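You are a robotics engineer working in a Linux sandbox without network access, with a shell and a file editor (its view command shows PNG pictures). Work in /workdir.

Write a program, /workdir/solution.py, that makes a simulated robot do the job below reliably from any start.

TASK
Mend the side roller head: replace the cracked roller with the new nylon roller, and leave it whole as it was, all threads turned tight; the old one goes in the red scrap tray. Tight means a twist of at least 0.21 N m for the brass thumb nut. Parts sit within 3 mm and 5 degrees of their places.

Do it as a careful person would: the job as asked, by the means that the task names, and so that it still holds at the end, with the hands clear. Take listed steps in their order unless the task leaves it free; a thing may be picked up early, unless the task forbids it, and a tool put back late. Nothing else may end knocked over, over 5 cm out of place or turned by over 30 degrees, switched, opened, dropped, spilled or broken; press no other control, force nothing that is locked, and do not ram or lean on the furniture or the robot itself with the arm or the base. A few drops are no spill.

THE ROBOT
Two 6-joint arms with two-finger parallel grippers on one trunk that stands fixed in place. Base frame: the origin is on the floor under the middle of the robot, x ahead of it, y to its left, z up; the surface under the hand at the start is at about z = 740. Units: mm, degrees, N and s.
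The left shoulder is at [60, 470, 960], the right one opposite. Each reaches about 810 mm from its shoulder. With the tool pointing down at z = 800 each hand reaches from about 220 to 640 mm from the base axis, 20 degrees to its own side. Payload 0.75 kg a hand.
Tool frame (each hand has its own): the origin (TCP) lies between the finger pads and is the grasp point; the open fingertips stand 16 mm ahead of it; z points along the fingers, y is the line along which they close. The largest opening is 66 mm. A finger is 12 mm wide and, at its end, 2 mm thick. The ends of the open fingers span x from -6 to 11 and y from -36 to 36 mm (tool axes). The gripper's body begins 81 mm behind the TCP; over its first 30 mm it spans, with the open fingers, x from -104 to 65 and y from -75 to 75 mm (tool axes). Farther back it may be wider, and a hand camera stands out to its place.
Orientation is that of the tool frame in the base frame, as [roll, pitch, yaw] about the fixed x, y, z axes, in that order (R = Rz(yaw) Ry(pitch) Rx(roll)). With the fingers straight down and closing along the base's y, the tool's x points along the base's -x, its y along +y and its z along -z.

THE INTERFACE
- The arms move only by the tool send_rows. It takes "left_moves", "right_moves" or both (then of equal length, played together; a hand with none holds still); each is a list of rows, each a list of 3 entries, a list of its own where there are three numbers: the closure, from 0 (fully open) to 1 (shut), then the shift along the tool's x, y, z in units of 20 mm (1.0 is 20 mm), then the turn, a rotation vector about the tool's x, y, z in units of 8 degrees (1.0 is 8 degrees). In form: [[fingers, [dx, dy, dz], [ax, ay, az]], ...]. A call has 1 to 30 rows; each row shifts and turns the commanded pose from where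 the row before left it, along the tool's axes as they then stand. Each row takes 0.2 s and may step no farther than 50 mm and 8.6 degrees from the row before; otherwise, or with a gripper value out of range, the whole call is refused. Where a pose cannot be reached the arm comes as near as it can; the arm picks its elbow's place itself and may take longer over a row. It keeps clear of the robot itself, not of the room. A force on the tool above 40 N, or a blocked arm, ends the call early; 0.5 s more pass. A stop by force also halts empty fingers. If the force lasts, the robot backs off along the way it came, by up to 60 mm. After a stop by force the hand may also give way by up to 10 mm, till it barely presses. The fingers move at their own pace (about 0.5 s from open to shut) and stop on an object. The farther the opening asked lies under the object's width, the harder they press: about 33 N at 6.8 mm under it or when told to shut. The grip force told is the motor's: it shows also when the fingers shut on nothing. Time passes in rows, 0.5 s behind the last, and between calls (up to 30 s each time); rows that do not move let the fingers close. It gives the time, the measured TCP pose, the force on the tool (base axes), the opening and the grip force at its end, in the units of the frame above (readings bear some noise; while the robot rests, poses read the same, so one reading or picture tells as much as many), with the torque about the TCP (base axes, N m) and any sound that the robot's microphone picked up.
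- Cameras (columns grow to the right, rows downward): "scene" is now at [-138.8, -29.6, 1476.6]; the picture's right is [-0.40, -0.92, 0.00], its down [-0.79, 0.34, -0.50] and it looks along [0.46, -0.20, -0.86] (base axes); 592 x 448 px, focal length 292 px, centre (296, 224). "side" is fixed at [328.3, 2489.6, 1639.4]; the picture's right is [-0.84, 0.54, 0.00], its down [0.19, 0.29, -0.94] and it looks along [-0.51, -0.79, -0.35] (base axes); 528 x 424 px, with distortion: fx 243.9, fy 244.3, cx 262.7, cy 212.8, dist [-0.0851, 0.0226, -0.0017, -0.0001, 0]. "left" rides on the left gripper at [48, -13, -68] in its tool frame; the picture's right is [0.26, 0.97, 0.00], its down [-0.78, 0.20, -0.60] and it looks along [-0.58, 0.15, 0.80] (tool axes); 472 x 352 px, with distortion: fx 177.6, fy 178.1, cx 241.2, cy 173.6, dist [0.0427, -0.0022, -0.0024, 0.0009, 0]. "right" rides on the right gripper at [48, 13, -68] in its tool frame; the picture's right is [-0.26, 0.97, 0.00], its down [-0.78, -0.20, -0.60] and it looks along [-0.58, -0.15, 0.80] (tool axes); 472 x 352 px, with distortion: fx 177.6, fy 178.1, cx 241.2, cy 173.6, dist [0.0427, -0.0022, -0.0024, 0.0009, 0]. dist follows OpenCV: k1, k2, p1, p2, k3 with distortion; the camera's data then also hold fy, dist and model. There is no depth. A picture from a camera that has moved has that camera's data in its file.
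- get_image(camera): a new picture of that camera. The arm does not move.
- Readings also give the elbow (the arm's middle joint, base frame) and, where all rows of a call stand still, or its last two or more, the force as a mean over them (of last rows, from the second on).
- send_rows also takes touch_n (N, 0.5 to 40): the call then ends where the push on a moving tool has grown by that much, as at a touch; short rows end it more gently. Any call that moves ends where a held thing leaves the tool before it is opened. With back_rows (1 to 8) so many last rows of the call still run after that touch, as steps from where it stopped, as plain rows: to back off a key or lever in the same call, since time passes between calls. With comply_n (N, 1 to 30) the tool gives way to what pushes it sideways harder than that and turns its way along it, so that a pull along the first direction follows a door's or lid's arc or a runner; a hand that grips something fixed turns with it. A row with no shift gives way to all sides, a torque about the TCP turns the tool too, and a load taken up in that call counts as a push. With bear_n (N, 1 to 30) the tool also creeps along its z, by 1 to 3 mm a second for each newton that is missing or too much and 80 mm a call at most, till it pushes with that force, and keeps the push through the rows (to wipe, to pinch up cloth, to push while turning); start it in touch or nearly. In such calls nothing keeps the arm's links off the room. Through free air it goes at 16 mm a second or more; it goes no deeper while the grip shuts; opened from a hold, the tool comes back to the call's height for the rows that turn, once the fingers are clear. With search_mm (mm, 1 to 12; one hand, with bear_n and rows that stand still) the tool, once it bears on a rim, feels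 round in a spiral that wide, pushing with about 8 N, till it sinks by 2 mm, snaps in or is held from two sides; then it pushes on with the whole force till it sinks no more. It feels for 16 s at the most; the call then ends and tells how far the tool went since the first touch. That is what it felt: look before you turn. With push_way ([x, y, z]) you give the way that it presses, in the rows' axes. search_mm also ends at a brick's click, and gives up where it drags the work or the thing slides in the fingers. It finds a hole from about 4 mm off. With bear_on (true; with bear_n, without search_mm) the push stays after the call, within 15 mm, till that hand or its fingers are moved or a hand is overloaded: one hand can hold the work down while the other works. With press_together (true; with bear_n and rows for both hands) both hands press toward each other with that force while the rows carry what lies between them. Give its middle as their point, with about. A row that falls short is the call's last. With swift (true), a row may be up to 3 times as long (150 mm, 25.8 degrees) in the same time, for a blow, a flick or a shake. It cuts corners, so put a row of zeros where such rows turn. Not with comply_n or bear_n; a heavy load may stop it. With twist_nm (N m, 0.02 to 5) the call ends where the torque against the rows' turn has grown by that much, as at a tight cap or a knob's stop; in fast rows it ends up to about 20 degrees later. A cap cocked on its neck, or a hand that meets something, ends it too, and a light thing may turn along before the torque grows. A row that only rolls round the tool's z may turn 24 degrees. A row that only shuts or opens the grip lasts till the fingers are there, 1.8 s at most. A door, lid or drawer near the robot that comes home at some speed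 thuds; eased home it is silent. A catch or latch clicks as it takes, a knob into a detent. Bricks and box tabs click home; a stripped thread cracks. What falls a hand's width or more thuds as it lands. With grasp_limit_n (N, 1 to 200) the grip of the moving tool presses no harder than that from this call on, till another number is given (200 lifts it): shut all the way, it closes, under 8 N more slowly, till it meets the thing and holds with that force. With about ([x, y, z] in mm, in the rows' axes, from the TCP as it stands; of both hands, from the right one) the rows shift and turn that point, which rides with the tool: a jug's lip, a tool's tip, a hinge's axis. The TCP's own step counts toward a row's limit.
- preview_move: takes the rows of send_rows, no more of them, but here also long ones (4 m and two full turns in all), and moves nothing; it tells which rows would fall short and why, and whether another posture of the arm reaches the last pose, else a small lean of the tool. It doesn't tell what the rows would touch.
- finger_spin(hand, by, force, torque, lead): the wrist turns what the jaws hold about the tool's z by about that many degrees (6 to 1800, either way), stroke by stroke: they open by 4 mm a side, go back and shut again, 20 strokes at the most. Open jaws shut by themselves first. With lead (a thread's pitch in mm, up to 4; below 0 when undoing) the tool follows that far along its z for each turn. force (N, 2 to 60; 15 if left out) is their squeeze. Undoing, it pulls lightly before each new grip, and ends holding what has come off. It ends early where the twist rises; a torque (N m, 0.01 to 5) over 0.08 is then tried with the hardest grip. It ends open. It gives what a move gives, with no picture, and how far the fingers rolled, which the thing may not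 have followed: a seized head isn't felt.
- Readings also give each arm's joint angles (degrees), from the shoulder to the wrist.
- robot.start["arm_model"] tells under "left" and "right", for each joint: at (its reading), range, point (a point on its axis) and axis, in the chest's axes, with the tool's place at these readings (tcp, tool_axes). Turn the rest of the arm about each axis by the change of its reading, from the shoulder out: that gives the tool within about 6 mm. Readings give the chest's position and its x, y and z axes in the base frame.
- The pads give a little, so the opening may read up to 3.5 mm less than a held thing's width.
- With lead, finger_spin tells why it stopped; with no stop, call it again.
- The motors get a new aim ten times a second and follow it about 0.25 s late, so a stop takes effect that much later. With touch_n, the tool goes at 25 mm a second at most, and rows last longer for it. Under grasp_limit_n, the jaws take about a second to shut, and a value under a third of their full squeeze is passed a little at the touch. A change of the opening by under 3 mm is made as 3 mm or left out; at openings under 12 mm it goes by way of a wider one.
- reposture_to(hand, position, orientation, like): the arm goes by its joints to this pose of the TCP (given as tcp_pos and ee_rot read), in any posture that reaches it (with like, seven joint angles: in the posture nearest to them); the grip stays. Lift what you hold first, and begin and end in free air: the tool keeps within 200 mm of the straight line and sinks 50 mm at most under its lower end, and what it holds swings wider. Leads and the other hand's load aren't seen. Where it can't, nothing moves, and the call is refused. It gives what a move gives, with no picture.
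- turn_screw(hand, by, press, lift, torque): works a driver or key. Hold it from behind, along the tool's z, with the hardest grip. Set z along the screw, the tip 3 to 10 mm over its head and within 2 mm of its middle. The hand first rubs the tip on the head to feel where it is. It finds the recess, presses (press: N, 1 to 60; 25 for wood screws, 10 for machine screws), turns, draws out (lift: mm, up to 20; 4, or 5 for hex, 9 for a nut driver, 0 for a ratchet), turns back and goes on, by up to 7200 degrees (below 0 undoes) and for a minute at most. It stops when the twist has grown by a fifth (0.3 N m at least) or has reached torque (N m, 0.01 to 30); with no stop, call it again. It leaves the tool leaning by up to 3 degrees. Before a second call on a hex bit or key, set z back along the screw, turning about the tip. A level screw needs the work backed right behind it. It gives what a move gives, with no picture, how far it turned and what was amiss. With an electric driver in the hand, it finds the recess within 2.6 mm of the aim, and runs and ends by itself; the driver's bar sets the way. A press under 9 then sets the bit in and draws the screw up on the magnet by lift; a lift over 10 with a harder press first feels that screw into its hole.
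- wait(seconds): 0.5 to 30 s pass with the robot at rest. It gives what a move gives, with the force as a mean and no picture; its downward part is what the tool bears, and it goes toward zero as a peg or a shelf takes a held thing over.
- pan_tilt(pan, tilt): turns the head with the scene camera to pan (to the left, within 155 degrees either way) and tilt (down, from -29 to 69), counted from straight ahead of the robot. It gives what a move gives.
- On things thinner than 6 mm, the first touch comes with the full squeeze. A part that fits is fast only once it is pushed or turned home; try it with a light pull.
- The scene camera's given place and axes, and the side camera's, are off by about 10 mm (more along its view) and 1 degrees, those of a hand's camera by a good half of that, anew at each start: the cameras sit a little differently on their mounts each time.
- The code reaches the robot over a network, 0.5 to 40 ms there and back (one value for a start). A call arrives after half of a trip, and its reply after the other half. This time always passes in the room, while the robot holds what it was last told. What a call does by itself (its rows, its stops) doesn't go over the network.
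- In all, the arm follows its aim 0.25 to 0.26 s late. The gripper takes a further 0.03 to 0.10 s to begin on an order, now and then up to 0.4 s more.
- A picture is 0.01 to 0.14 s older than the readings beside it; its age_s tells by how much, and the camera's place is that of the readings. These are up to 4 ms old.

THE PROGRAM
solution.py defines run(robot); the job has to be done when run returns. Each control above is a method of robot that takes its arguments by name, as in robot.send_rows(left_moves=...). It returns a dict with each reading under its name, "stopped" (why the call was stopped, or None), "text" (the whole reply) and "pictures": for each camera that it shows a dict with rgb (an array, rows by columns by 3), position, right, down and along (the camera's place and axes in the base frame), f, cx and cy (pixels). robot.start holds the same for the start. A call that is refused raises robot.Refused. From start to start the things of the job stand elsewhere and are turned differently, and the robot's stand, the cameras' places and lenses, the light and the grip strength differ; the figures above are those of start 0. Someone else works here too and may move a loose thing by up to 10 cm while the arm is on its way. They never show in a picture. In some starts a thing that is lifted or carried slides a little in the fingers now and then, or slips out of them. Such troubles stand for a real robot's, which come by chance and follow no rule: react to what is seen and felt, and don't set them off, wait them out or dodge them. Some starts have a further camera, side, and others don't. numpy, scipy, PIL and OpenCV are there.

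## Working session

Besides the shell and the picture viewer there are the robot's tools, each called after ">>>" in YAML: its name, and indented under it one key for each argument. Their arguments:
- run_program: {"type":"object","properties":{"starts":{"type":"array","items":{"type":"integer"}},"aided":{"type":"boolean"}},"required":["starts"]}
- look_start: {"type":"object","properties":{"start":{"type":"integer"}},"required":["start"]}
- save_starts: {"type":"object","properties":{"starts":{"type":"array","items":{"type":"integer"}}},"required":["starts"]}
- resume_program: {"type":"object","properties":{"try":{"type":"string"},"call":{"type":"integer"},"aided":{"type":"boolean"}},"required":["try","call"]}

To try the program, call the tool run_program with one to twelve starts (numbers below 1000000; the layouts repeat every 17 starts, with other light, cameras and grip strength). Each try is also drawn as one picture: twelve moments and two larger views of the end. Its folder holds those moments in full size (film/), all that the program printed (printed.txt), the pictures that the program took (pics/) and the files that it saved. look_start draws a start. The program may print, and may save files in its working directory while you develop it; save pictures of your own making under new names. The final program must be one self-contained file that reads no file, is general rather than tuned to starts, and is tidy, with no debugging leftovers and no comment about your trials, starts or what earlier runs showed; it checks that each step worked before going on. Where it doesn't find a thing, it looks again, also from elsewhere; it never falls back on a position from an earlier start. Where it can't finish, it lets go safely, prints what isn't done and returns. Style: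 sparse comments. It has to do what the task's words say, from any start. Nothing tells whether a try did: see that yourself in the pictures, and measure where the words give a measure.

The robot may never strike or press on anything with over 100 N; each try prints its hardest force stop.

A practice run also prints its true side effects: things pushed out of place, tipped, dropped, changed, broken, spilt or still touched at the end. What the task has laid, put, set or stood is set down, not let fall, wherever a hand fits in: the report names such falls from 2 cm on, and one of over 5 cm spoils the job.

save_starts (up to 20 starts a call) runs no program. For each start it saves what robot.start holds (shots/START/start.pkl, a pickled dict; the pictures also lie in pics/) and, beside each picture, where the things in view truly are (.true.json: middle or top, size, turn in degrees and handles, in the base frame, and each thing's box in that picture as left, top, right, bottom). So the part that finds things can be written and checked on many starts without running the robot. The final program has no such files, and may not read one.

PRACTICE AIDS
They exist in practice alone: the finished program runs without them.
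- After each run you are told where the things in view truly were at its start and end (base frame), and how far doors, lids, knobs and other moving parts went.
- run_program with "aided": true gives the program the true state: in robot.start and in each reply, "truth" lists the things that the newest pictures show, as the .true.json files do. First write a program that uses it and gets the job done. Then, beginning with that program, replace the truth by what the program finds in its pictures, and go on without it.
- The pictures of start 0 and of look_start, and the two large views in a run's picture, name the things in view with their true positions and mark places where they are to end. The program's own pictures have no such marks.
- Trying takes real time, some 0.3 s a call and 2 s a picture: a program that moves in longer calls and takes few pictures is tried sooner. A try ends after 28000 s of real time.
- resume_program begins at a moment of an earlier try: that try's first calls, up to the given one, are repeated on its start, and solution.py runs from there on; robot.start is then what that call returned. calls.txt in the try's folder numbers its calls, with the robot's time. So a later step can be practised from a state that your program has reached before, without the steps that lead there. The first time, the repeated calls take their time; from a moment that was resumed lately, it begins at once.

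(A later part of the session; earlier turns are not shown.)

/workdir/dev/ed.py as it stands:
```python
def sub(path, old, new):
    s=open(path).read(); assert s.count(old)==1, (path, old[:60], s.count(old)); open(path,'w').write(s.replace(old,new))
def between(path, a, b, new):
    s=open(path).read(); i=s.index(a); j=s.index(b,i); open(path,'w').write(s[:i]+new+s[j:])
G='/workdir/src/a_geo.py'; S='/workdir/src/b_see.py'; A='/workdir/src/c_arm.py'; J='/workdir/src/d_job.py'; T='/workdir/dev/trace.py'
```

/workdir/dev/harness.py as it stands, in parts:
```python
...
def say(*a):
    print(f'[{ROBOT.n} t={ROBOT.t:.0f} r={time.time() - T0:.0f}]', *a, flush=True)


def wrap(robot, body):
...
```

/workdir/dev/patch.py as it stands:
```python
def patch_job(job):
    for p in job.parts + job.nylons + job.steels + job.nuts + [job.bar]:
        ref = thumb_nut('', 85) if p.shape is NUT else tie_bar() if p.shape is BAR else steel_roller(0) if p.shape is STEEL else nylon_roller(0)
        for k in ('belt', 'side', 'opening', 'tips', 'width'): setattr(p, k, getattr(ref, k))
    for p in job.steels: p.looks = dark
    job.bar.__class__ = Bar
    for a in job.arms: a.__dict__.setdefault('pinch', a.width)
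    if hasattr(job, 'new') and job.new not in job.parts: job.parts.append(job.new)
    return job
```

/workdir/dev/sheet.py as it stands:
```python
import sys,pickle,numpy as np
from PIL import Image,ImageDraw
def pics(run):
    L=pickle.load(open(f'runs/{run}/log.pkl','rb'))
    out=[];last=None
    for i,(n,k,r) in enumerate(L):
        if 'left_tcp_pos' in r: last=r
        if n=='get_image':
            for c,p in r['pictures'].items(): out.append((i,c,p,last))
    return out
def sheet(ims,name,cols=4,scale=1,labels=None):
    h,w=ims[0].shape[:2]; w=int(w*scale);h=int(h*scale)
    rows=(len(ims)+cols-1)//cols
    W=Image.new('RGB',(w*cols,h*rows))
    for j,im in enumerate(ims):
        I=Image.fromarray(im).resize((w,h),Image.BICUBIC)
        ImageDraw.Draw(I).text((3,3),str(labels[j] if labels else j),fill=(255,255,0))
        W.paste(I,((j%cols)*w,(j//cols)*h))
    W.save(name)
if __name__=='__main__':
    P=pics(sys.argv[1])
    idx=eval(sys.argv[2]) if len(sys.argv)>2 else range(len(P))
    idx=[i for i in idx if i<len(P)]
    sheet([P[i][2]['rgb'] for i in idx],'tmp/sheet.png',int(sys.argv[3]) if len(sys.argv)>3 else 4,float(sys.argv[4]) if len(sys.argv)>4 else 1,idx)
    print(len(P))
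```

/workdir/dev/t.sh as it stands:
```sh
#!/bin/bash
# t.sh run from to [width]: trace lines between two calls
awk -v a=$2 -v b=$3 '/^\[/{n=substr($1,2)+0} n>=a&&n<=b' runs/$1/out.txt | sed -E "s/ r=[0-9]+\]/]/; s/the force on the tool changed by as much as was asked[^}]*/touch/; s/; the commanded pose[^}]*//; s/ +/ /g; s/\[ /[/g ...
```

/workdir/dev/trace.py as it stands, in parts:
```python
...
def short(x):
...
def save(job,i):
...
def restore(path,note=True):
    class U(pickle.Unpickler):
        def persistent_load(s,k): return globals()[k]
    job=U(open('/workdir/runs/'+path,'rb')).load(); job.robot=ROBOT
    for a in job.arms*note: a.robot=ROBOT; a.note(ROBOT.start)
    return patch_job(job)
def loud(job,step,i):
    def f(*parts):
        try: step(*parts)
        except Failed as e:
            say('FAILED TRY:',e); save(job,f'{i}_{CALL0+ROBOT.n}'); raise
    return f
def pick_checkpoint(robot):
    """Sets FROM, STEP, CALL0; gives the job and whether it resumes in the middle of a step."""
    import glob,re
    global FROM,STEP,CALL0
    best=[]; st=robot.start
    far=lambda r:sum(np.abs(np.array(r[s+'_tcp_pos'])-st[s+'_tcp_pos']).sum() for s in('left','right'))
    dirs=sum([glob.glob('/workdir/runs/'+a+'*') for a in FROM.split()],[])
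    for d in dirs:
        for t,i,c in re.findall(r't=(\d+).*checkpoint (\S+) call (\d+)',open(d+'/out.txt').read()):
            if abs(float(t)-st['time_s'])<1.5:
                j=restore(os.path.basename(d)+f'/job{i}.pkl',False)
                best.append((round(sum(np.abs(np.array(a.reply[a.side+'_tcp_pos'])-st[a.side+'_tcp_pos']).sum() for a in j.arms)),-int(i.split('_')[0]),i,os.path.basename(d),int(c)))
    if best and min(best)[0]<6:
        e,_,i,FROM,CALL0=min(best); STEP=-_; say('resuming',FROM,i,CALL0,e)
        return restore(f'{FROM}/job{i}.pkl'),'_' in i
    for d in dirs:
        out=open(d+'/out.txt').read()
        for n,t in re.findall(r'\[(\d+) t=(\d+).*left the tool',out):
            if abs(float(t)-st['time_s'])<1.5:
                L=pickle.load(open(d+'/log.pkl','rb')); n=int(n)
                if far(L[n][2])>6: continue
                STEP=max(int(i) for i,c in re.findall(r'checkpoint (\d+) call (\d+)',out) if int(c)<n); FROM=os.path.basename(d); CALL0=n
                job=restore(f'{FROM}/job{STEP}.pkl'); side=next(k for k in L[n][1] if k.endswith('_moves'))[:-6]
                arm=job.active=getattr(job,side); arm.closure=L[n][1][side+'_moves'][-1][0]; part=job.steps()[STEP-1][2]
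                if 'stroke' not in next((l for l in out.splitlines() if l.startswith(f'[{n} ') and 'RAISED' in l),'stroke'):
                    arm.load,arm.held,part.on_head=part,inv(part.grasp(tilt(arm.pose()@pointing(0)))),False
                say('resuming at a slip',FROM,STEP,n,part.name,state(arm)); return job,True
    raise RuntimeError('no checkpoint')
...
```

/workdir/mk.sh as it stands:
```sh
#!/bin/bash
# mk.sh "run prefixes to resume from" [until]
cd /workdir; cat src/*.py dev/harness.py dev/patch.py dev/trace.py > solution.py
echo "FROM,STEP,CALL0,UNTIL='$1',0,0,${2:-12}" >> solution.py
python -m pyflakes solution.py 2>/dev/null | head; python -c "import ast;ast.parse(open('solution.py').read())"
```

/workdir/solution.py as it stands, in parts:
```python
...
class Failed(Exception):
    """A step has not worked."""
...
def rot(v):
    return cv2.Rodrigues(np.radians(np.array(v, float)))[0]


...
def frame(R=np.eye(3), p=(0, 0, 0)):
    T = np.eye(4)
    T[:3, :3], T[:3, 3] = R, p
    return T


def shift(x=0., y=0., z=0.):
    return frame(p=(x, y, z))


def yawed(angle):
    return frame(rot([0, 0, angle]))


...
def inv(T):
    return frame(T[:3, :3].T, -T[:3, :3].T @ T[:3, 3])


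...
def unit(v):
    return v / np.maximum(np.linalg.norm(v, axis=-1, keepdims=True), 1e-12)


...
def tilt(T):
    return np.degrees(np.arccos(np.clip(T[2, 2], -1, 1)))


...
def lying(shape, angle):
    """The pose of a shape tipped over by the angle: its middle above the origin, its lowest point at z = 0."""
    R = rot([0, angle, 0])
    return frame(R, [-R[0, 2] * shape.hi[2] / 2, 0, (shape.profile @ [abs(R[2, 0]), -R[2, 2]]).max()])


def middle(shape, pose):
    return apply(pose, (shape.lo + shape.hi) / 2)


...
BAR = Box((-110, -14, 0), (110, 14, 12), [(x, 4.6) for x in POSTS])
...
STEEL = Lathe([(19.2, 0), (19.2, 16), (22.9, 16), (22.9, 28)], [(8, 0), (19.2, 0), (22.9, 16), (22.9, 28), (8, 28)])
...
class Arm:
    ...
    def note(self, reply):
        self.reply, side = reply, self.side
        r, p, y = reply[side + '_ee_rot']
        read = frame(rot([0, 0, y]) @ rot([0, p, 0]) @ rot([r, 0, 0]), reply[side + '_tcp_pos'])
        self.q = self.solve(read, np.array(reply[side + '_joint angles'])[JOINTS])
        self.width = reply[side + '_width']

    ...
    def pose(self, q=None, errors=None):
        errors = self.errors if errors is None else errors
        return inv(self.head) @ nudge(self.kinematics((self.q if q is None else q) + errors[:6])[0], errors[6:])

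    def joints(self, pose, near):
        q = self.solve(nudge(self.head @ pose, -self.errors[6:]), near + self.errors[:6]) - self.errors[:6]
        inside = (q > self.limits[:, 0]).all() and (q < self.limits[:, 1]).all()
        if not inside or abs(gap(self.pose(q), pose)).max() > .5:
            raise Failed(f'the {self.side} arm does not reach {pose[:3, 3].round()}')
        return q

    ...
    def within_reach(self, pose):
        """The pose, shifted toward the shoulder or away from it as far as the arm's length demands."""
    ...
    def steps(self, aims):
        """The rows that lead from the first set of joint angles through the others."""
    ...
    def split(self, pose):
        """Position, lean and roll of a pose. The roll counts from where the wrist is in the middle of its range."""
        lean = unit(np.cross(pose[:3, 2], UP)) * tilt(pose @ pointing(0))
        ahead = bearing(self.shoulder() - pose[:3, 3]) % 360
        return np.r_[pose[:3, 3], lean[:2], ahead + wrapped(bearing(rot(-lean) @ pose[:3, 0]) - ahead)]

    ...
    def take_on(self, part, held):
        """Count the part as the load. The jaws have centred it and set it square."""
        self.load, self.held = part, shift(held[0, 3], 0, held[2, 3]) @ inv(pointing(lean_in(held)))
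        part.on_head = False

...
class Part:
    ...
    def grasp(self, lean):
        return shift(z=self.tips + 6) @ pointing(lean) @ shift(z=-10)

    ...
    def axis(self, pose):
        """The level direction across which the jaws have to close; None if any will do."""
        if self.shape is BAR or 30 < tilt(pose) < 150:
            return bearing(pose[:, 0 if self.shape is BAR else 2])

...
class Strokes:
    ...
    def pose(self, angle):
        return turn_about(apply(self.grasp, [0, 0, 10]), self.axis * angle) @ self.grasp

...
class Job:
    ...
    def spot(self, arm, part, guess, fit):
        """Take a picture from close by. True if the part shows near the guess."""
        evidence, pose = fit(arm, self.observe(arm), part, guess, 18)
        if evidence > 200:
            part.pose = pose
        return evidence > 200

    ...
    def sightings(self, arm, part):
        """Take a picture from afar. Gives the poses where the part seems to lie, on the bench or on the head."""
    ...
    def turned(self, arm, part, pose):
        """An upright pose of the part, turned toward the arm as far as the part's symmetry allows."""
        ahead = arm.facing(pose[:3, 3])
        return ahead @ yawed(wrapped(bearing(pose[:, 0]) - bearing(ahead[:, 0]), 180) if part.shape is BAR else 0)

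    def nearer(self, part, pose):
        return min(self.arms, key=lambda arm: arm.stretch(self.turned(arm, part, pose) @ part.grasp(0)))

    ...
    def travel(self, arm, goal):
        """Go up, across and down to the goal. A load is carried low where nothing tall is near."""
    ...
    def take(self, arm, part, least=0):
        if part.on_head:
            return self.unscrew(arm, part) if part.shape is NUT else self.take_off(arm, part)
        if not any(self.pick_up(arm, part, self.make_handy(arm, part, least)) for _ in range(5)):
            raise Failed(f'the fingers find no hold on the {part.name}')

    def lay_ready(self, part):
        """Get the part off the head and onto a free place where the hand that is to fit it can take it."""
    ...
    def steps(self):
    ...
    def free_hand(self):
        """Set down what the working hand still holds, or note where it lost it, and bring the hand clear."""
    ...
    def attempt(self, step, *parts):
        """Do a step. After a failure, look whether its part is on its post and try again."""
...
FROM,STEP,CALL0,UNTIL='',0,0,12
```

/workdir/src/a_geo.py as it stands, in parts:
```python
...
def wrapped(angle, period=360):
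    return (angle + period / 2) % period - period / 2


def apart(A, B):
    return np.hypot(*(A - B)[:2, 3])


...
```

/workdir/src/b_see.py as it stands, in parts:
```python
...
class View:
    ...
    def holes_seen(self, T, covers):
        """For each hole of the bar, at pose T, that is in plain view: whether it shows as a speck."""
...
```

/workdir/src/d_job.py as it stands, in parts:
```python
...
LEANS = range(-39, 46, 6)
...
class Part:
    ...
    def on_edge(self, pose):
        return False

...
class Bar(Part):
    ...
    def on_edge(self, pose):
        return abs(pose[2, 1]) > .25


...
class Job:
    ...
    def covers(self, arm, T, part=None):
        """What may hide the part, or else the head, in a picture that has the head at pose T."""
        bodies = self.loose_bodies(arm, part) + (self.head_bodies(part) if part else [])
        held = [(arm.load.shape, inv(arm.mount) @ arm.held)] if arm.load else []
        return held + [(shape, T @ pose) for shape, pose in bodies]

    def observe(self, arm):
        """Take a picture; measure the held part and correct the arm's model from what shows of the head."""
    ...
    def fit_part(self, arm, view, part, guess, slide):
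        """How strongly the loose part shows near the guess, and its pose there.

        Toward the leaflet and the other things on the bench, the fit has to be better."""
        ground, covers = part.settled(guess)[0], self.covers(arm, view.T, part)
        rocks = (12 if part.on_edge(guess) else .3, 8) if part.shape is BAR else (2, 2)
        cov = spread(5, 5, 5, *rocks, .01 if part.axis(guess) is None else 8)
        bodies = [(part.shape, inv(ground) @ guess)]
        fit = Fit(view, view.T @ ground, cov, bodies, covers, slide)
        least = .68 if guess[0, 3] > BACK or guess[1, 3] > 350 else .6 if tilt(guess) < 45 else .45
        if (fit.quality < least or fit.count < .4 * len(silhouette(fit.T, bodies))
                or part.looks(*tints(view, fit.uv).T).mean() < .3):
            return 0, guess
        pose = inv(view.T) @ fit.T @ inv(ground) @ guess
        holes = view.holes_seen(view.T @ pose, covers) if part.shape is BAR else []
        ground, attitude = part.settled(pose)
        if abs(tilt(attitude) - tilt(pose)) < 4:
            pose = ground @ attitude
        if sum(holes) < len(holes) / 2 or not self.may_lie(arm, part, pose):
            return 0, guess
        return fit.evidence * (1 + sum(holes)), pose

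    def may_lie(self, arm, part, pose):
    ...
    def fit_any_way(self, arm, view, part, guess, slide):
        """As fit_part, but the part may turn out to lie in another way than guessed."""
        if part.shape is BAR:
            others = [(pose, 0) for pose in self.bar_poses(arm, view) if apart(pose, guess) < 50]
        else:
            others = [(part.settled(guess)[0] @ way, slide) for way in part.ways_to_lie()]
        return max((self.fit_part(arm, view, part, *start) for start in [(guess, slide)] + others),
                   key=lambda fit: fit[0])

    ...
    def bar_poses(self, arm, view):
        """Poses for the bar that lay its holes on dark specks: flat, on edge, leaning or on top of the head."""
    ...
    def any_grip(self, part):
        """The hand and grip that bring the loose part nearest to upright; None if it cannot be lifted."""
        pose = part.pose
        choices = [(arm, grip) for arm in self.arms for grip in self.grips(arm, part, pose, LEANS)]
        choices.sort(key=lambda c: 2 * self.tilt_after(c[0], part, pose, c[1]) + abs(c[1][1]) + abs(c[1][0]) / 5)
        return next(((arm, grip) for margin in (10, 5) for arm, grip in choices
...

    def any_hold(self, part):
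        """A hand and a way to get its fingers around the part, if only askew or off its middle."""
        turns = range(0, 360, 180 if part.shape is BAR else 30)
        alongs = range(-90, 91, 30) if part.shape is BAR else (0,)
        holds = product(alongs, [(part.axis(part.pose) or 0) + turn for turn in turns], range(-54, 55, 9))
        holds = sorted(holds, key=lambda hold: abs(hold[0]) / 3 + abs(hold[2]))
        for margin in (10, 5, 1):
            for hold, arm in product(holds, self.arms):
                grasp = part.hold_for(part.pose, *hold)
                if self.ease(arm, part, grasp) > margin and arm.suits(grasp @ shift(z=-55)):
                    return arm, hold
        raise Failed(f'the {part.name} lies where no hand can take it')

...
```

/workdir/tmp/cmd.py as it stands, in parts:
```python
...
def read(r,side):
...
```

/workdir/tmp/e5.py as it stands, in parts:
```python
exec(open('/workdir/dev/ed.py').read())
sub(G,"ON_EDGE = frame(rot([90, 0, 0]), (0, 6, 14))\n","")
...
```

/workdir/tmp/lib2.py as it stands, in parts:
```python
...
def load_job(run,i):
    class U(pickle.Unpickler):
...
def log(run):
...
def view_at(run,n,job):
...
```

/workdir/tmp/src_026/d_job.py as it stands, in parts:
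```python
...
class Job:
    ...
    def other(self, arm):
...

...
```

View /workdir/tmp/sheet.png

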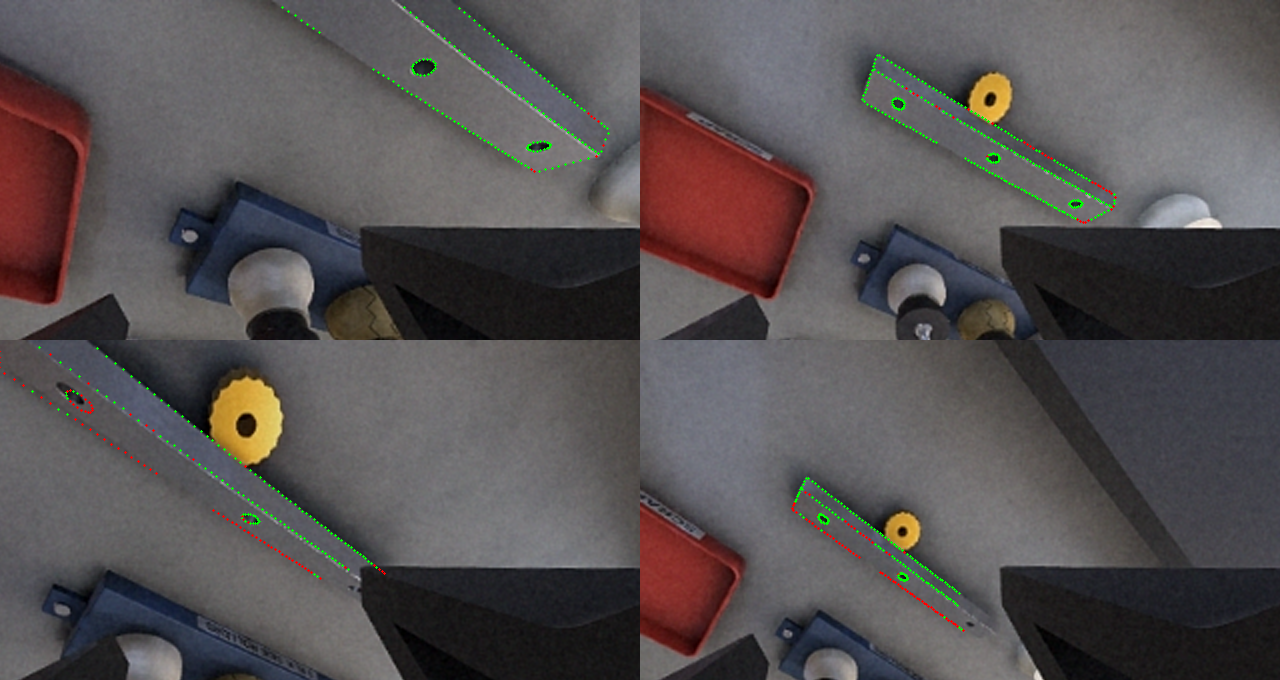

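```bash
cd /workdir; cat > tmp/oldbars.py <<'E'
exec(open('/workdir/tmp/lib2.py').read())
import re
for run in '032_start3 035_start5 037_start27 037_start29 037_start33 040_start45'.split():
    out=open(f'runs/{run}/out.txt').read(); m=re.search(r'\[(\d+) t=.*sightings . tie bar.*TRUE ([^t]*t\d+)',out); n=int(m[1])
    cps=[(i,int(c)) for i,c in re.findall(r'checkpoint (\S+) call (\d+)',out) if int(c)<=n]
    job=load_job(run,cps[-1][0]); job.bar.on_head=False
    for a in job.arms: a.load=None
    L=log(run); arm=getattr(job,L[n][1]['camera']); view_at(run,n,job); t=time.time()
    S=job.sightings(arm,job.bar); print(run,n,m[2],[(middle(BAR,p).round(),round(tilt(p))) for p in S[:4]],round(time.time()-t,1))
    k=next(int(x) for x in re.findall(r'\[(\d+) t=.*spot . tie bar',out) if int(x)>n); view_at(run,k,job); t=time.time()
    if S: print('    spot',job.spot(arm,job.bar,S[0],job.fit_any_way),middle(BAR,job.bar.pose).round(),round(tilt(job.bar.pose)),round(time.time()-t,1))
E
python tmp/oldbars.py
cat > dev/stress.py <<'E'


# ================= drop test (practice only) =================
def drop(job,arm,part,goal,rng):
    def go(*goals,**k):
        poses=[arm.pose()]
        for g in goals: poses+=arm.between(poses[-1],g,25)[1:]
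        cut=int(rng.integers(1,max(len(poses)-1,2))); axis=unit(rng.normal(size=3)*[1,part.shape is not BAR,0])*rng.uniform(0,32 if part.shape is BAR else 28)
        P=poses[:cut+3]; q=arm.q; aims=[q]
        for i,p in enumerate(P[1:],1):
            try: q=arm.joints(p@frame(rot(axis*np.clip((i-cut+4)/4,0,1))),q)
            except Failed: pass
            aims.append(q)
        rows=arm.steps(aims); n=len(arm.steps(aims[:cut+1]))
        moves=[[arm.closure if i<n else 0.,(d[:3]/20).tolist(),(d[3:]/8).tolist()] for i,d in enumerate(rows)]+[[0.,[0,0,0],[0,0,0]]]*2
        for i in range(0,len(moves),30): arm.note(ROBOT.send_rows(**{arm.side+'_moves':moves[i:i+30]}))
        arm.closure=0.; say('DROPPED',part.name,'from',short(P[cut]@arm.held),'tilt',axis.round())
        raise Failed('test drop')
    arm.go=go
    try: job.travel(arm,goal)
    finally: del arm.go
def stress(robot):
    job,broken=pick_checkpoint(robot) if FROM and robot.start['time_s']>0 else (Job(robot),False)
    if STEP==0: save(job,0); job.attempt(loud(job,job.survey,0))
    rng=np.random.default_rng()
    for i,(name,step,part) in enumerate(job.steps()[:5],1):
        if i>=STEP: save(job,i); say('=====',name); job.attempt(loud(job,step,i),part)
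    lost=set(); todo=[{'b':job.bar,'s':job.steel,'n':job.new,'r':job.nuts[0],'l':job.nuts[1]}[c] for c in PLAN]
    for i,part in enumerate(todo,20):
        if i<STEP or part in lost: continue
        arm=job.nearer(part,part.seat); n0=[ROBOT.n]; first=[1]
        def step(part):
            if first and broken: first.pop(); raise Failed('resumed')
            if first:
                job.take(arm,part); first.pop(); n0[0]=ROBOT.n
                drop(job,arm,part,arm.within_reach(shift(z=30+part.rim-part.seat[2,3])@job.turned(arm,part,part.seat)@inv(arm.held)),rng)
            job.lay_ready(part)
        save(job,i)
        try: job.attempt(loud(job,step,i),part); say('RESULT ok',part.name,ROBOT.n-n0[0])
        except Failed as e:
            say('RESULT LOST',part.name,ROBOT.n-n0[0],e); lost.add(part)
            try: job.free_hand()
            except Failed: return
        broken=False
        if UNTIL==0: break
    say('ALL DONE')
def run(robot): wrap(robot,stress)
E
cat > mks.sh <<'E'
#!/bin/bash
# mks.sh "run prefixes to resume from" plan [0: stop after one]
cd /workdir; cat src/*.py dev/harness.py dev/patch.py dev/trace.py dev/stress.py > solution.py
echo "FROM,STEP,CALL0,UNTIL,PLAN='$1',0,0,${3:-12},'$2'" >> solution.py
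python -c "import ast;ast.parse(open('solution.py').read())"
E
chmod +x mks.sh
python - <<'E'
exec(open('/workdir/dev/ed.py').read())
sub(T,"    for d in dirs:\n        out=open(d+'/out.txt').read()\n        for n,t in","""    if BORROW.get(round(st['time_s'])):
        path,STEP,fix=BORROW[round(st['time_s'])]; job=restore(path); fix(job); say('borrowing',path); return job,True
    for d in dirs:
        out=open(d+'/out.txt').read()
        for n,t in""")
sub(T,"def pick_checkpoint(robot):","""def _fix102(job): job.active=job.right; job.steel.pose=shift(-256,-64)@lying(STEEL,77); job.right.closure=0.
def _fix111(job): job.active=job.right; job.bar.pose=shift(-100,-150)@yawed(90); job.bar.on_head=False; job.right.closure=0.
def _fix106(job):
    arm=job.active=job.right; arm.closure=1.; arm.take_on(job.steel,inv(job.steel.grasp(5))); job.nuts[0].pose=shift(-125,-120)
BORROW={662:('042_start102/job8.pkl',8,_fix102),333:('042_start106/job5.pkl',5,_fix106)}
def pick_checkpoint(robot):""")
E
sed -n 150,170p runs/041_start111/calls.txt | tr '\n' ';'; ls runs/041_start111/pics/ | grep -c json; python - <<'E'
import glob,os
ps=sorted(glob.glob('/workdir/runs/041_start111/pics/*.png'))[4:]; cs=[l.split() for l in open('/workdir/runs/041_start111/calls.txt') if 'get_image' in l]
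print([(os.path.basename(p)[:3],c[0],c[1]) for p,c in zip(ps,cs)][28:36],len(ps),len(cs))
E
```

```text
150 311.1 s send_rows;151 311.1 s get_image;152 319.1 s send_rows;153 319.1 s get_image;154 322.3 s send_rows;155 322.3 s get_image;156 328.1 s send_rows;157 328.1 s get_image;158 329.5 s send_rows;159 329.5 s get_image;160 332.7 s send_rows;161 332.7 s get_image;162 335.5 s send_rows;163 335.5 s get_image;164 343.9 s send_rows;165 343.9 s get_image;166 347.4 s send_rows;167 347.4 s get_image;168 353.7 s send_rows;169 353.7 s get_image;170 356.5 s send_rows;189
[('172', '142', '299.2'), ('179', '149', '308.8'), ('181', '151', '311.1'), ('184', '153', '319.1'), ('186', '155', '322.3'), ('188', '157', '328.1'), ('190', '159', '329.5'), ('192', '161', '332.7')] 185 185Traceback (most recent call last):
  File "/workdir/tmp/oldbars.py", line 6, in <module>
    job=load_job(run,cps[-1][0]); job.bar.on_head=False
                     ~~~^^^^
IndexError: list index out of range
```

```bash
cd /workdir; sed -i "s/^    job=load_job(run,cps/    if not cps: continue\n    job=load_job(run,cps/" tmp/oldbars.py; python tmp/oldbars.py; sed -n 142,150p runs/041_start111/calls.txt | tr '\n' ';'; sed -n 163,168p runs/041_start106/calls.txt | tr '\n' ';'
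cat > tmp/cov.py <<'E'
exec(open('/workdir/tmp/lib2.py').read())
job=load_job('042_start102',8); part=job.steel
for att in (77,0):
  for y in (-300,-200,-64,50,150,280):
    row=[]
    for x in (-300,-285,-270,-256,-240,-225):
        part.pose=shift(x,y)@yawed(70)@lying(STEEL,att); t=time.time()
        g=job.any_grip(part)
        if g: row.append(f'grip{g[0].side[0]}{g[1][1]}'); continue
        try: arm,h=job.any_hold(part); row.append(f'{arm.side[0]}:{wrapped(h[1]):.0f}/{h[2]}')
        except Failed: row.append('--')
    print(att,y,' '.join(f'{r:12}' for r in row),round(time.time()-t,1),flush=True)
E
python tmp/cov.py
```

```text
035_start5 224 [-104. -340.    6.]t0 [(array([ -93., -348.,    7.]), 0)] 2.2
    spot True [ -90. -348.    1.] 18 1.9
037_start27 246 [-193. -245.    8.]t0 [(array([-189., -246.,    7.]), 0), (array([-188., -160.,    7.]), 10), (array([-188., -329.,    4.]), 9)] 1.4
    spot True [-188. -248.    5.] 8 0.4
037_start29 135 [ -4.   6. 115.]t8 [(array([ -3.,   1., 114.]), 9)] 1.7
    spot True [ -3.   1. 114.] 8 0.8
037_start33 281 [-175. -240.    8.]t0 [(array([-180., -240.,    6.]), 5), (array([-180., -154.,    4.]), 12), (array([-177., -324.,    3.]), 12)] 1.3
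    spot True [-179. -239.    6.] 16 0.9
040_start45 255 [ -97. -231.    4.]t0 [(array([ -86., -236.,    1.]), 18), (array([ -81., -153.,    9.]), 4), (array([ -97., -320.,    7.]), 31)] 2.0
    spot True [ -90. -236.    6.] 0 1.0
142 299.2 s get_image;143 301.9 s send_rows;144 303.0 s send_rows;145 304.2 s send_rows;146 304.9 s send_rows;147 306.2 s send_rows;148 308.8 s send_rows;149 308.8 s get_image;150 311.1 s send_rows;163 329.0 s send_rows;164 330.0 s send_rows;165 331.2 s send_rows;166 333.4 s send_rows;167 333.5 s get_image;168 335.0 s send_rows;77 -300 --           --           --           --           r:-170/-36   r:-170/-27   0.3
77 -200 --           --           --           r:10/45      r:10/27      r:10/18      0.3
77 -64 --           --           --           r:-170/-45   r:-170/-36   l:10/18      0.3
77 50 --           --           l:-170/-54   l:-170/-54   l:10/27      l:-20/18     0.3
77 150 --           --           l:10/54      l:10/54      l:10/27      l:10/18      0.3
77 280 --           --           l:-170/-54   l:-170/-54   l:10/27      l:10/18      0.3
0 -300 --           --           --           r:-180/-36   r:-180/-36   gripr-33     0.3
0 -200 --           --           r:0/45       r:0/36       r:0/18       gripr9       0.3
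0 -64 --           --           r:0/54       r:0/36       r:0/18       gripl9       0.2
0 50 --           l:-180/-54   l:0/54       l:0/36       l:0/18       gripl15      0.3
0 150 --           --           l:0/54       l:0/36       l:0/18       gripl15      0.3
0 280 --           --           --           l:0/36       l:0/18       gripl9       0.3
```

```bash
cd /workdir; python - <<'E'
exec(open('/workdir/dev/ed.py').read())
sub(J,"for turn in turns], range(-54, 55, 9))","for turn in turns], LEANS)")
E
cat > tmp/flatbars.py <<'E'
exec(open('/workdir/tmp/lib2.py').read())
import re
for d in sorted(glob.glob('runs/040_start*')+glob.glob('runs/037_start*')+glob.glob('runs/042_start*')):
    run=d[5:]; out=open(f'runs/{run}/out.txt').read(); m=re.search(r'checkpoint 9 call (\d+)',out)
    if not m: continue
    job=load_job(run,9); ks=[int(x) for x in re.findall(r'\[(\d+) t=.*spot . tie bar',out) if int(x)>int(m[1])][:2]; s=''
    for k in ks:
        arm,_=view_at(run,k,job); v=job.observe(arm); guess=job.bar.pose
        starts=[(guess,18)]+[(p,0) for p in job.bar_poses(arm,v) if apart(p,guess)<50]
        R=[job.fit_part(arm,v,job.bar,*st) for st in starts]
        flat=max([e for e,p in R if tilt(p)<6],default=0); other=max([(e,round(tilt(p))) for e,p in R if tilt(p)>=6 and e],default=(0,0))
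        s+=f' | guess {R[0][0]:.0f} t{tilt(R[0][1]):.0f} holes {v.holes_seen(v.T@R[0][1],job.covers(arm,v.T,job.bar)).astype(int)} flat {flat:.0f} other {other[0]/max(flat,1):.2f} t{other[1]}'
        if R[0][0]: job.bar.pose=R[0][1]
    print(run,s,flush=True)
E
python tmp/flatbars.py
```

```text
037_start24  | guess 44357 t0 holes [1 1 1] flat 44373 other 0.86 t51 | guess 27296 t0 holes [1 1] flat 37105 other 0.67 t14
037_start25  | guess 44626 t0 holes [1 1 1] flat 44722 other 0.89 t28 | guess 26521 t0 holes [1 1] flat 26522 other 0.90 t12
037_start26  | guess 44104 t0 holes [1 1 1] flat 44587 other 0.81 t29 | guess 32540 t0 holes [1 1] flat 35348 other 0.90 t19
037_start27  | guess 43934 t0 holes [1 1 1] flat 43936 other 0.87 t25 | guess 0 t0 holes [0 0] flat 0 other 0.00 t0
037_start28  | guess 43995 t0 holes [1 1 1] flat 43995 other 0.86 t27 | guess 26064 t0 holes [1 1] flat 35048 other 0.00 t0
037_start29  | guess 39003 t0 holes [1 1 1] flat 39003 other 1.28 t10 | guess 33842 t0 holes [1 1] flat 33842 other 0.90 t15
037_start30  | guess 44633 t0 holes [1 1 1] flat 44645 other 1.15 t17 | guess 26157 t0 holes [1 1] flat 26157 other 0.00 t0
037_start31  | guess 45329 t0 holes [1 1 1] flat 45370 other 0.88 t27 | guess 26658 t0 holes [1 1] flat 26659 other 1.33 t11
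037_start32  | guess 39695 t0 holes [1 1 1] flat 39695 other 1.21 t17 | guess 34413 t0 holes [1 1] flat 34415 other 0.65 t14
037_start33  | guess 44445 t0 holes [1 1 1] flat 44449 other 0.78 t46 | guess 0 t0 holes [0 0] flat 0 other 0.00 t0
037_start36  | guess 42189 t0 holes [1 1 1] flat 42189 other 0.83 t42 | guess 35700 t0 holes [1 1] flat 35709 other 0.67 t10
040_start34  | guess 22356 t0 holes [1 1] flat 33826 other 0.94 t14 | guess 23177 t0 holes [1 1] flat 29652 other 0.92 t12
040_start37  | guess 41784 t0 holes [1 1 1] flat 41784 other 0.88 t22 | guess 26385 t0 holes [1 1] flat 26391 other 0.96 t9
040_start38  | guess 28850 t0 holes [1 1] flat 29032 other 1.47 t7 | guess 33733 t0 holes [1 1] flat 33739 other 0.66 t11
040_start39  | guess 47555 t0 holes [1 1 1] flat 47555 other 0.87 t26 | guess 26745 t0 holes [1 1] flat 36860 other 0.94 t12
040_start41  | guess 37413 t0 holes [1 1 1] flat 38258 other 0.82 t47 | guess 25905 t0 holes [1 1] flat 34904 other 0.92 t13
040_start42  | guess 41467 t0 holes [1 1 1] flat 41472 other 1.20 t16 | guess 35581 t0 holes [1 1] flat 35581 other 0.88 t15
040_start43  | guess 25386 t0 holes [1 1] flat 25386 other 1.32 t7 | guess 23958 t0 holes [1 1] flat 31631 other 0.72 t6
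040_start44  | guess 35671 t0 holes [1 1 1] flat 36995 other 1.17 t19 | guess 23260 t0 holes [1 1] flat 32061 other 0.93 t13
040_start45  | guess 44489 t0 holes [1 1 1] flat 44496 other 0.89 t27 | guess 36373 t0 holes [1 1] flat 36748 other 0.92 t15
040_start52  | guess 44761 t0 holes [1 1 1] flat 44767 other 0.86 t28 | guess 26897 t0 holes [1 1] flat 26900 other 1.29 t12
040_start53  | guess 43927 t0 holes [1 1 1] flat 43936 other 0.86 t42 | guess 26602 t0 holes [1 1] flat 35753 other 0.96 t12
040_start74  | guess 33623 t0 holes [1 1 1] flat 33627 other 1.35 t17 | guess 33263 t0 holes [1 1] flat 33263 other 0.95 t13
042_start102  | guess 28442 t0 holes [1 1 1] flat 29156 other 1.43 t9 | guess 23754 t0 holes [1 1] flat 30622 other 0.93 t13
042_start106  | guess 33213 t0 holes [1 1 1] flat 33213 other 1.31 t9 | guess 31967 t0 holes [1 1] flat 31967 other 0.64 t14
042_start111  | guess 40057 t0 holes [1 1 1] flat 40057 other 0.94 t25 | guess 26114 t0 holes [1 1] flat 35595 other 0.68 t12
```

```bash
cd /workdir; python - <<'E'
exec(open('/workdir/dev/ed.py').read())
sub(J,"        return fit.evidence * (1 + sum(holes)), pose\n","        return fit.evidence * (1 + sum(holes)) / (2 if part.on_edge(guess) else 1), pose\n")
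sub(J,"        Toward the leaflet and the other things on the bench, the fit has to be better.\"\"\"","        Toward the leaflet and the other things on the bench, the fit has to be better. The bar counts for more\n        with each hole that shows, and for less on edge, where its thin side fits any single line.\"\"\"")
sub(T,"333:('042_start106/job5.pkl',5,_fix106)}","331:('042_start106/job5.pkl',5,_fix106),306:('042_start111/job4.pkl',4,_fix111)}")
E
for r in 037_start27 037_start33; do grep -E "checkpoint 9 |spot . tie bar" runs/$r/out.txt | cut -c1-170 | head -4; done; python tmp/oldbars.py; ./mk.sh "042" 5
```

```text
[237 t=461 r=539] ===== checkpoint 9 call 237
[239 t=465 r=541]  spot R tie bar [-109.9 -300.9    1.5] fit_any_way -> True [-110.1 -299.2    1.1] tilt0 TRUE [-113. -297.    7.]t0 part q0.73 n305 x[-1.7 -0.2 -0.4 -0. 
[242 t=470 r=545]  spot R tie bar [-110.1 -299.2    1.1] fit_part -> False [-110.1 -299.2    1.1] tilt0 TRUE [-193. -245.    8.]t0 part q0.03 n164 x[-1.4 -5.9  2.4 -0.  1
[244 t=474 r=548]  spot R tie bar [-110.1 -299.2    1.1] fit_any_way -> False [-110.1 -299.2    1.1] tilt0 TRUE [-193. -245.    8.]t0 part q0.00 n291 x[ 2.2  5.8  1.  -0.
[272 t=590 r=659] ===== checkpoint 9 call 272
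[274 t=594 r=661]  spot R tie bar [-109.7 -300.8    0.6] fit_any_way -> True [-108.  -300.3    0.6] tilt0 TRUE [-103. -301.    7.]t0 part q0.91 n305 x[-0.5  1.7  0.   0. 
[277 t=599 r=665]  spot R tie bar [-108.  -300.3    0.6] fit_part -> False [-108.  -300.3    0.6] tilt0 TRUE [-175. -240.    8.]t0 part q0.01 n161 x[ 0.8  3.9 -0.6 -0.  -
[279 t=603 r=668]  spot R tie bar [-108.  -300.3    0.6] fit_any_way -> False [-108.  -300.3    0.6] tilt0 TRUE [-175. -240.    8.]t0 part q0.00 n305 x[ 0.2  8.7  5.  -0.
035_start5 224 [-104. -340.    6.]t0 [(array([ -93., -348.,    7.]), 0)] 2.5
    spot True [ -92. -348.    7.] 0 2.4
037_start27 246 [-193. -245.    8.]t0 [(array([-189., -246.,    6.]), 0), (array([-188., -160.,    7.]), 10), (array([-188., -329.,    4.]), 9)] 1.1
    spot True [-190. -245.    9.] 0 0.3
037_start29 135 [ -4.   6. 115.]t8 [(array([ -3.,   1., 114.]), 9)] 1.4
    spot True [ -3.   1. 114.] 8 0.7
037_start33 281 [-175. -240.    8.]t0 [(array([-180., -240.,    8.]), 0), (array([-180., -154.,    4.]), 12), (array([-177., -324.,    3.]), 12)] 1.0
    spot True [-181. -239.    7.] 0 0.7
040_start45 255 [ -97. -231.    4.]t0 [(array([ -90., -236.,    7.]), 0), (array([ -80., -152.,    7.]), 0), (array([ -97., -320.,    7.]), 31)] 1.8
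    spot True [ -90. -236.    6.] 0 1.0
```

>>> resume_program:
  try: "041_start111"
  call: 147
  aided: true

```text
start 111: the program ran to its end; ended at 399 s after 47 calls; force stops 0; side effects: none; picture: runs/043_start111/film.png
truly, at the start (base frame, mm): nylon roller middle [450.0, 65.0, 784.0], turned -90.0 degrees; steel roller middle [450.0, 65.0, 818.0], turned -90.0 degrees; nylon roller middle [483.0, 229.0, 760.0], turned -70.0 degrees; steel roller middle [450.0, -20.0, 818.0], turned -90.0 degrees; nylon roller middle [450.0, -105.0, 784.0], turned -90.0 degrees; steel roller middle [450.0, -105.0, 818.0], turned -90.0 degrees; tie bar middle [450.0, -20.0, 839.0], turned -90.0 degrees; brass thumb nut middle [450.0, 65.0, 853.0], turned -90.0 degrees; brass thumb nut middle [450.0, -105.0, 853.0], turned -90.0 degrees; cracked roller middle [450.0, -20.0, 784.0], turned -90.0 degrees; former scrap top [465.0, -295.0, 744.0], turned -90.0 degrees; red scrap tray middle [465.0, -295.0, 755.0], turned -90.0 degrees; roller leaflet middle [663.0, 23.0, 873.0], turned -86.0 degrees; hose spigot middle [433.0, 386.0, 765.0], turned -90.0 degrees
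truly, at the end (base frame, mm):
```

```bash
cd /workdir; dev/t.sh 043_start111 0 999 230 | grep -v observe
```

```text
[0 t=306] borrowing 042_start111/job4.pkl
[0 t=306] ===== take off the tie bar
[0 t=306] FAILED TRY: resumed
[0 t=306] ===== checkpoint 4_0 call 0
[4 t=310] free_hand -> None
[6 t=312] spot R tie bar [-100. -150. 0.] fit_any_way -> True [-129.4 -171.5 2.9] tilt41 TRUE [-132. -83. 17.]t44 part q0.65 n215 x[0.8 1.3 -1.3 10.9 -3.1 1.3] | part q0.43 n219 x[1.1 4.6 -1.6 5. 1. -0.4] | part q0.35 n300 x[0.1 1
[6 t=312] any_grip tie bar -> None 
[6 t=312] any_hold tie bar -> (R (0 93.53 -3)) 
[9 t=324] spot R tie bar [-129.4 -171.5 2.9] fit_part -> False [-129.4 -171.5 2.9] tilt41 TRUE [-132. -83. 17.]t44 part q0.50 n220 x[-3. 3.3 6.2 1.3 3.1 -1.]
[9 t=324] close_in R tie bar <lambda> array -> False tcp[-125.9 -175.6 76.9] w48.0 F[-0.6, -1.5, 0.8] tw-0.00
[10 t=326] shove tie bar -> None
[12 t=331] spot R tie bar [-129.4 -171.5 2.9] fit_any_way -> False [-129.4 -171.5 2.9] tilt41 TRUE [-132. -83. 16.]t44 part q0.47 n230 x[-0.4 -0.6 -1.8 -0.1 2.1 -0.7] | part q0.27 n161 x[-1.1 0.8 -0.2 0. -4.5 0.4] | part q0.26 n17
[14 t=336] sightings R tie bar -> () TRUE [-132. -83. 16.]t44 part q0.53 n308 x[0.1 -1.2 -0.5 -0. 0. 2.4] | part q0.53 n200 x[-1.2 0.3 1.5 0. -1.1 -0.4] | part q0.51 n318 x[-1.4 -1.1 -0.8 0. 0. 3.9]
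[16 t=343] sightings R tie bar -> ([-133.7 -88.4 5.4]) tilt40 TRUE [-132. -83. 16.]t44 part q0.72 n220 x[2. -2.1 1.3 -10.4 1. 0.7] | part q0.52 n318 x[1.9 4.6 1.7 -11.4 4.2 -3.9] | part q0.52 n318 x[0.8 2.3 -1. 11.2 -1.4 -0.2]
[18 t=351] spot R tie bar [-133.7 -88.4 5.4] fit_any_way -> True [-136.7 -88.7 11.4] tilt47 TRUE [-132. -83. 16.]t44 part q0.77 n211 x[0.3 -3.1 5.5 -6.2 -1.9 -0.9] | part q0.77 n211 x[3.1 -5.4 6.5 -16.5 -1.2 -0.6] | part q0.77 n21
[18 t=351] any_grip tie bar -> None 
[18 t=351] any_hold tie bar -> (R (0 -87.90 -3)) 
[21 t=357] spot R tie bar [-136.7 -88.7 11.4] fit_part -> True [-135.4 -87.5 8.1] tilt42 TRUE [-132. -83. 16.]t44 part q0.92 n215 x[-1.2 1.4 -2.9 4.5 1.4 0.4]
[23 t=360] close_in R tie bar <lambda> array -> True tcp[-132.2 -86. 20.5] w48.0 F[0.0, 0.1, 1.2] tw-0.01
[29 t=372] shove tie bar -> None
[31 t=374] spot R tie bar [-140.9 -53.6 8.1] fit_any_way -> True [-155. -54.2 0.7] tilt0 TRUE [-156. -50. 8.]t180 part q0.93 n195 x[-5.5 1.7 -10.9 -8.5 2.5 -1.8] | part q0.93 n195 x[5.5 -1.6 -10.8 8.4 -2.5 -1.4] | part q0.92 n195 
[31 t=374] make_handy R tie bar -> (32.12 0) tcp[-162.7 -92. 149.4] w47.7 F[0.8, 0.9, 0.7] tw0.03
[33 t=379] spot R tie bar [-155. -54.2 0.7] fit_any_way -> True [-154.8 -54.2 0.3] tilt0 TRUE [-156. -50. 8.]t180 part q0.95 n207 x[-1.2 6.7 -1.7 30.4 0.7 0.4] | part q0.95 n207 x[0. -0.2 -0.4 -0.1 -0.6 0.1] | part q0.95 n207 x[-1
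[33 t=379] make_handy R tie bar 0 -> (32.28 0) tcp[-178.4 -95.3 139.4] w47.7 F[0.6, 0.1, 1.6] tw0.01
[36 t=385] spot R tie bar [-154.8 -54.2 0.3] fit_part -> True [-155.4 -54.8 0.6] tilt0 TRUE [-156. -50. 8.]t180 part q1.00 n162 x[-0.7 0.6 0.2 0. 0.1 -0.2]
[38 t=387] close_in R tie bar <lambda> array -> True tcp[-156. -54.2 20.] w47.7 F[0.7, 0.1, 1.6] tw-0.02
[39 t=389] clasp R tie bar -> True tcp[-156.1 -54.2 19.7] w27.7 load[-156.1 -54.9 0.6] tilt[-0. 0.1] yaw-88.44 F[1.1, 0.7, 8.0] tw0.01
[41 t=390] pick_up R tie bar (32.28 0) -> True tcp[-158.1 -56.6 42.5] w27.7 load[-158.2 -57.8 23.5] tilt[-0.4 0.1] yaw-88.81 F[1.2, 1.2, -4.6] tw0.01
[45 t=397] NOTE {'stopped in row 6 (right hand)': "touch} 
[45 t=397] lower R [-110. -300. 0.] 4 -> 2.01 tcp[-109.2 -299.4 24.2] w27.7 load[-109.4 -300.8 2.] tilt[-0.1 0.] yaw-90.36 F[0.4, 0.4, -0.7] tw-0.04
[46 t=398] let_go R [-109.4 -300.8 2.] -> None tcp[-109.1 -300.2 24.] w47.7 F[1.6, 0.8, -0.7] tw0.01
[47 t=399] set_down R [-110. -300. 0.] -> True tcp[-112.8 -302.4 66.9] w47.7 F[-0.3, 0.2, -2.8] tw-0.02
[47 t=399] ===== checkpoint 5 call 47
```

```bash
cd /workdir; python - <<'E'
exec(open('/workdir/dev/ed.py').read())
sub(J,"if apart(pose, guess) < 50]","if apart(pose, guess) < 130]")
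E
./mk.sh "042" 9
```

```text
(no output)
```

>>> resume_program:
  try: "041_start102"
  call: 284
  aided: true

```text
start 102: the program ran to its end; ended at 809 s after 73 calls; force stops 0; side effects: none; picture: runs/044_start102/film.png
truly, at the start (base frame, mm): nylon roller middle [450.0, 65.0, 784.0], turned -90.0 degrees; steel roller middle [450.0, 65.0, 818.0], turned -90.0 degrees; nylon roller middle [344.0, 52.0, 760.0], turned 110.0 degrees; steel roller middle [450.0, -20.0, 818.0], turned -90.0 degrees; nylon roller middle [450.0, -105.0, 784.0], turned -90.0 degrees; steel roller middle [450.0, -105.0, 818.0], turned -90.0 degrees; tie bar middle [450.0, -20.0, 839.0], turned -90.0 degrees; brass thumb nut middle [450.0, 65.0, 853.0], turned -90.0 degrees; brass thumb nut middle [450.0, -105.0, 853.0], turned -90.0 degrees; cracked roller middle [450.0, -20.0, 784.0], turned -90.0 degrees; former scrap top [465.0, -295.0, 744.0], turned -90.0 degrees; red scrap tray middle [465.0, -295.0, 755.0], turned -90.0 degrees
truly, at the end (base frame, mm): nylon roller middle [450.0, 65.0, 784.0], turned -90.0 degrees; steel roller middle [450.0, 65.0, 818.0], turned -90.0 degrees; nylon roller middle [450.0, -20.0, 784.0], turned 95.0 degrees; steel roller middle [450.0, -20.0, 818.0], turned -145.0 degrees; nylon roller middle [450.0, -105.0, 784.0], turned -90.0 degrees; steel roller middle [450.0, -105.0, 818.0], turned -90.0 degrees; tie bar middle [341.0, -318.0, 746.0], turned -90.0 degrees; brass thumb nut middle [343.0, 178.0, 748.0], turned 142.0 degrees; brass thumb nut middle [327.0, -139.0, 748.0], turned -161.0 degrees; cracked roller middle [467.0, -294.0, 764.0], turned -112.0 degrees; former scrap top [465.0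, -295.0, 744.0], turned -90.0 degrees; hose spigot middle [433.0, 386.0, 765.0], turned -90.0 degrees; red scrap tray middle [465.0, -295.0, 755.0], turned -90.0 degrees; drain plug middle [443.0, 458.0, 765.0], turned -90.0 degrees; roller leaflet middle [774.0, -105.0, 873.0], turned -80.0 degrees; float ball middle [573.0, 458.0, 769.0], turned 90.0 degrees
```

>>> resume_program:
  try: "041_start106"
  call: 165
  aided: true

```text
start 106: the program ran to its end; ended at 481 s after 90 calls; force stops 0; side effects: none; picture: runs/045_start106/film.png
truly, at the start (base frame, mm): nylon roller middle [450.0, 65.0, 784.0], turned -90.0 degrees; steel roller middle [450.0, 65.0, 818.0], turned -90.0 degrees; nylon roller middle [471.0, 290.0, 760.0], turned 99.0 degrees; steel roller middle [450.0, -20.0, 818.0], turned -90.0 degrees; nylon roller middle [450.0, -105.0, 784.0], turned -90.0 degrees; steel roller middle [450.0, -105.0, 818.0], turned -90.0 degrees; tie bar middle [450.0, -20.0, 839.0], turned -90.0 degrees; brass thumb nut middle [450.0, -105.0, 853.0], turned -90.0 degrees; cracked roller middle [450.0, -20.0, 784.0], turned -90.0 degrees; former scrap top [465.0, -295.0, 744.0], turned -90.0 degrees; red scrap tray middle [465.0, -295.0, 755.0], turned -90.0 degrees; hose spigot middle [433.0, 386.0, 765.0], turned -90.0 degrees; roller leaflet middle [730.0, -153.0, 873.0], turned -84.0 degrees; drain plug middle [443.0, 458.0, 765.0], turned -90.0 degrees
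truly, at the end (base frame, mm): nylon roller middle [450.0, 65.0, 784.0], turned -90.0 degrees; steel roller middle [450.0, 65.0, 818.0], turned -90.0 degrees; nylon roller middle [450.0, -20.0, 784.0], turned 47.0 degrees; steel roller middle [450.0, -20.0, 818.0], turned -86.0 degrees; nylon roller middle [450.0, -105.0, 784.0], turned -90.0 degrees; steel roller middle [450.0, -105.0, 818.0], turned -90.0 degrees; tie bar middle [341.0, -319.0, 746.0], turned -90.0 degrees; brass thumb nut middle [339.0, 181.0, 748.0], turned 144.0 degrees; brass thumb nut middle [339.0, -141.0, 748.0], turned -160.0 degrees; cracked roller middle [467.0, -291.0, 764.0], turned -116.0 degrees; hose spigot middle [433.0, 386.0, 765.0], turned -90.0 degrees; red scrap tray middle [465.0, -295.0, 755.0], turned -90.0 degrees; drain plug middle [443.0, 458.0, 765.0], turned -90.0 degrees; roller leaflet middle [730.0, -153.0, 873.0], turned -84.0 degrees; vent cap middle [573.0, 386.0, 757.0], turned 90.0 degrees
```

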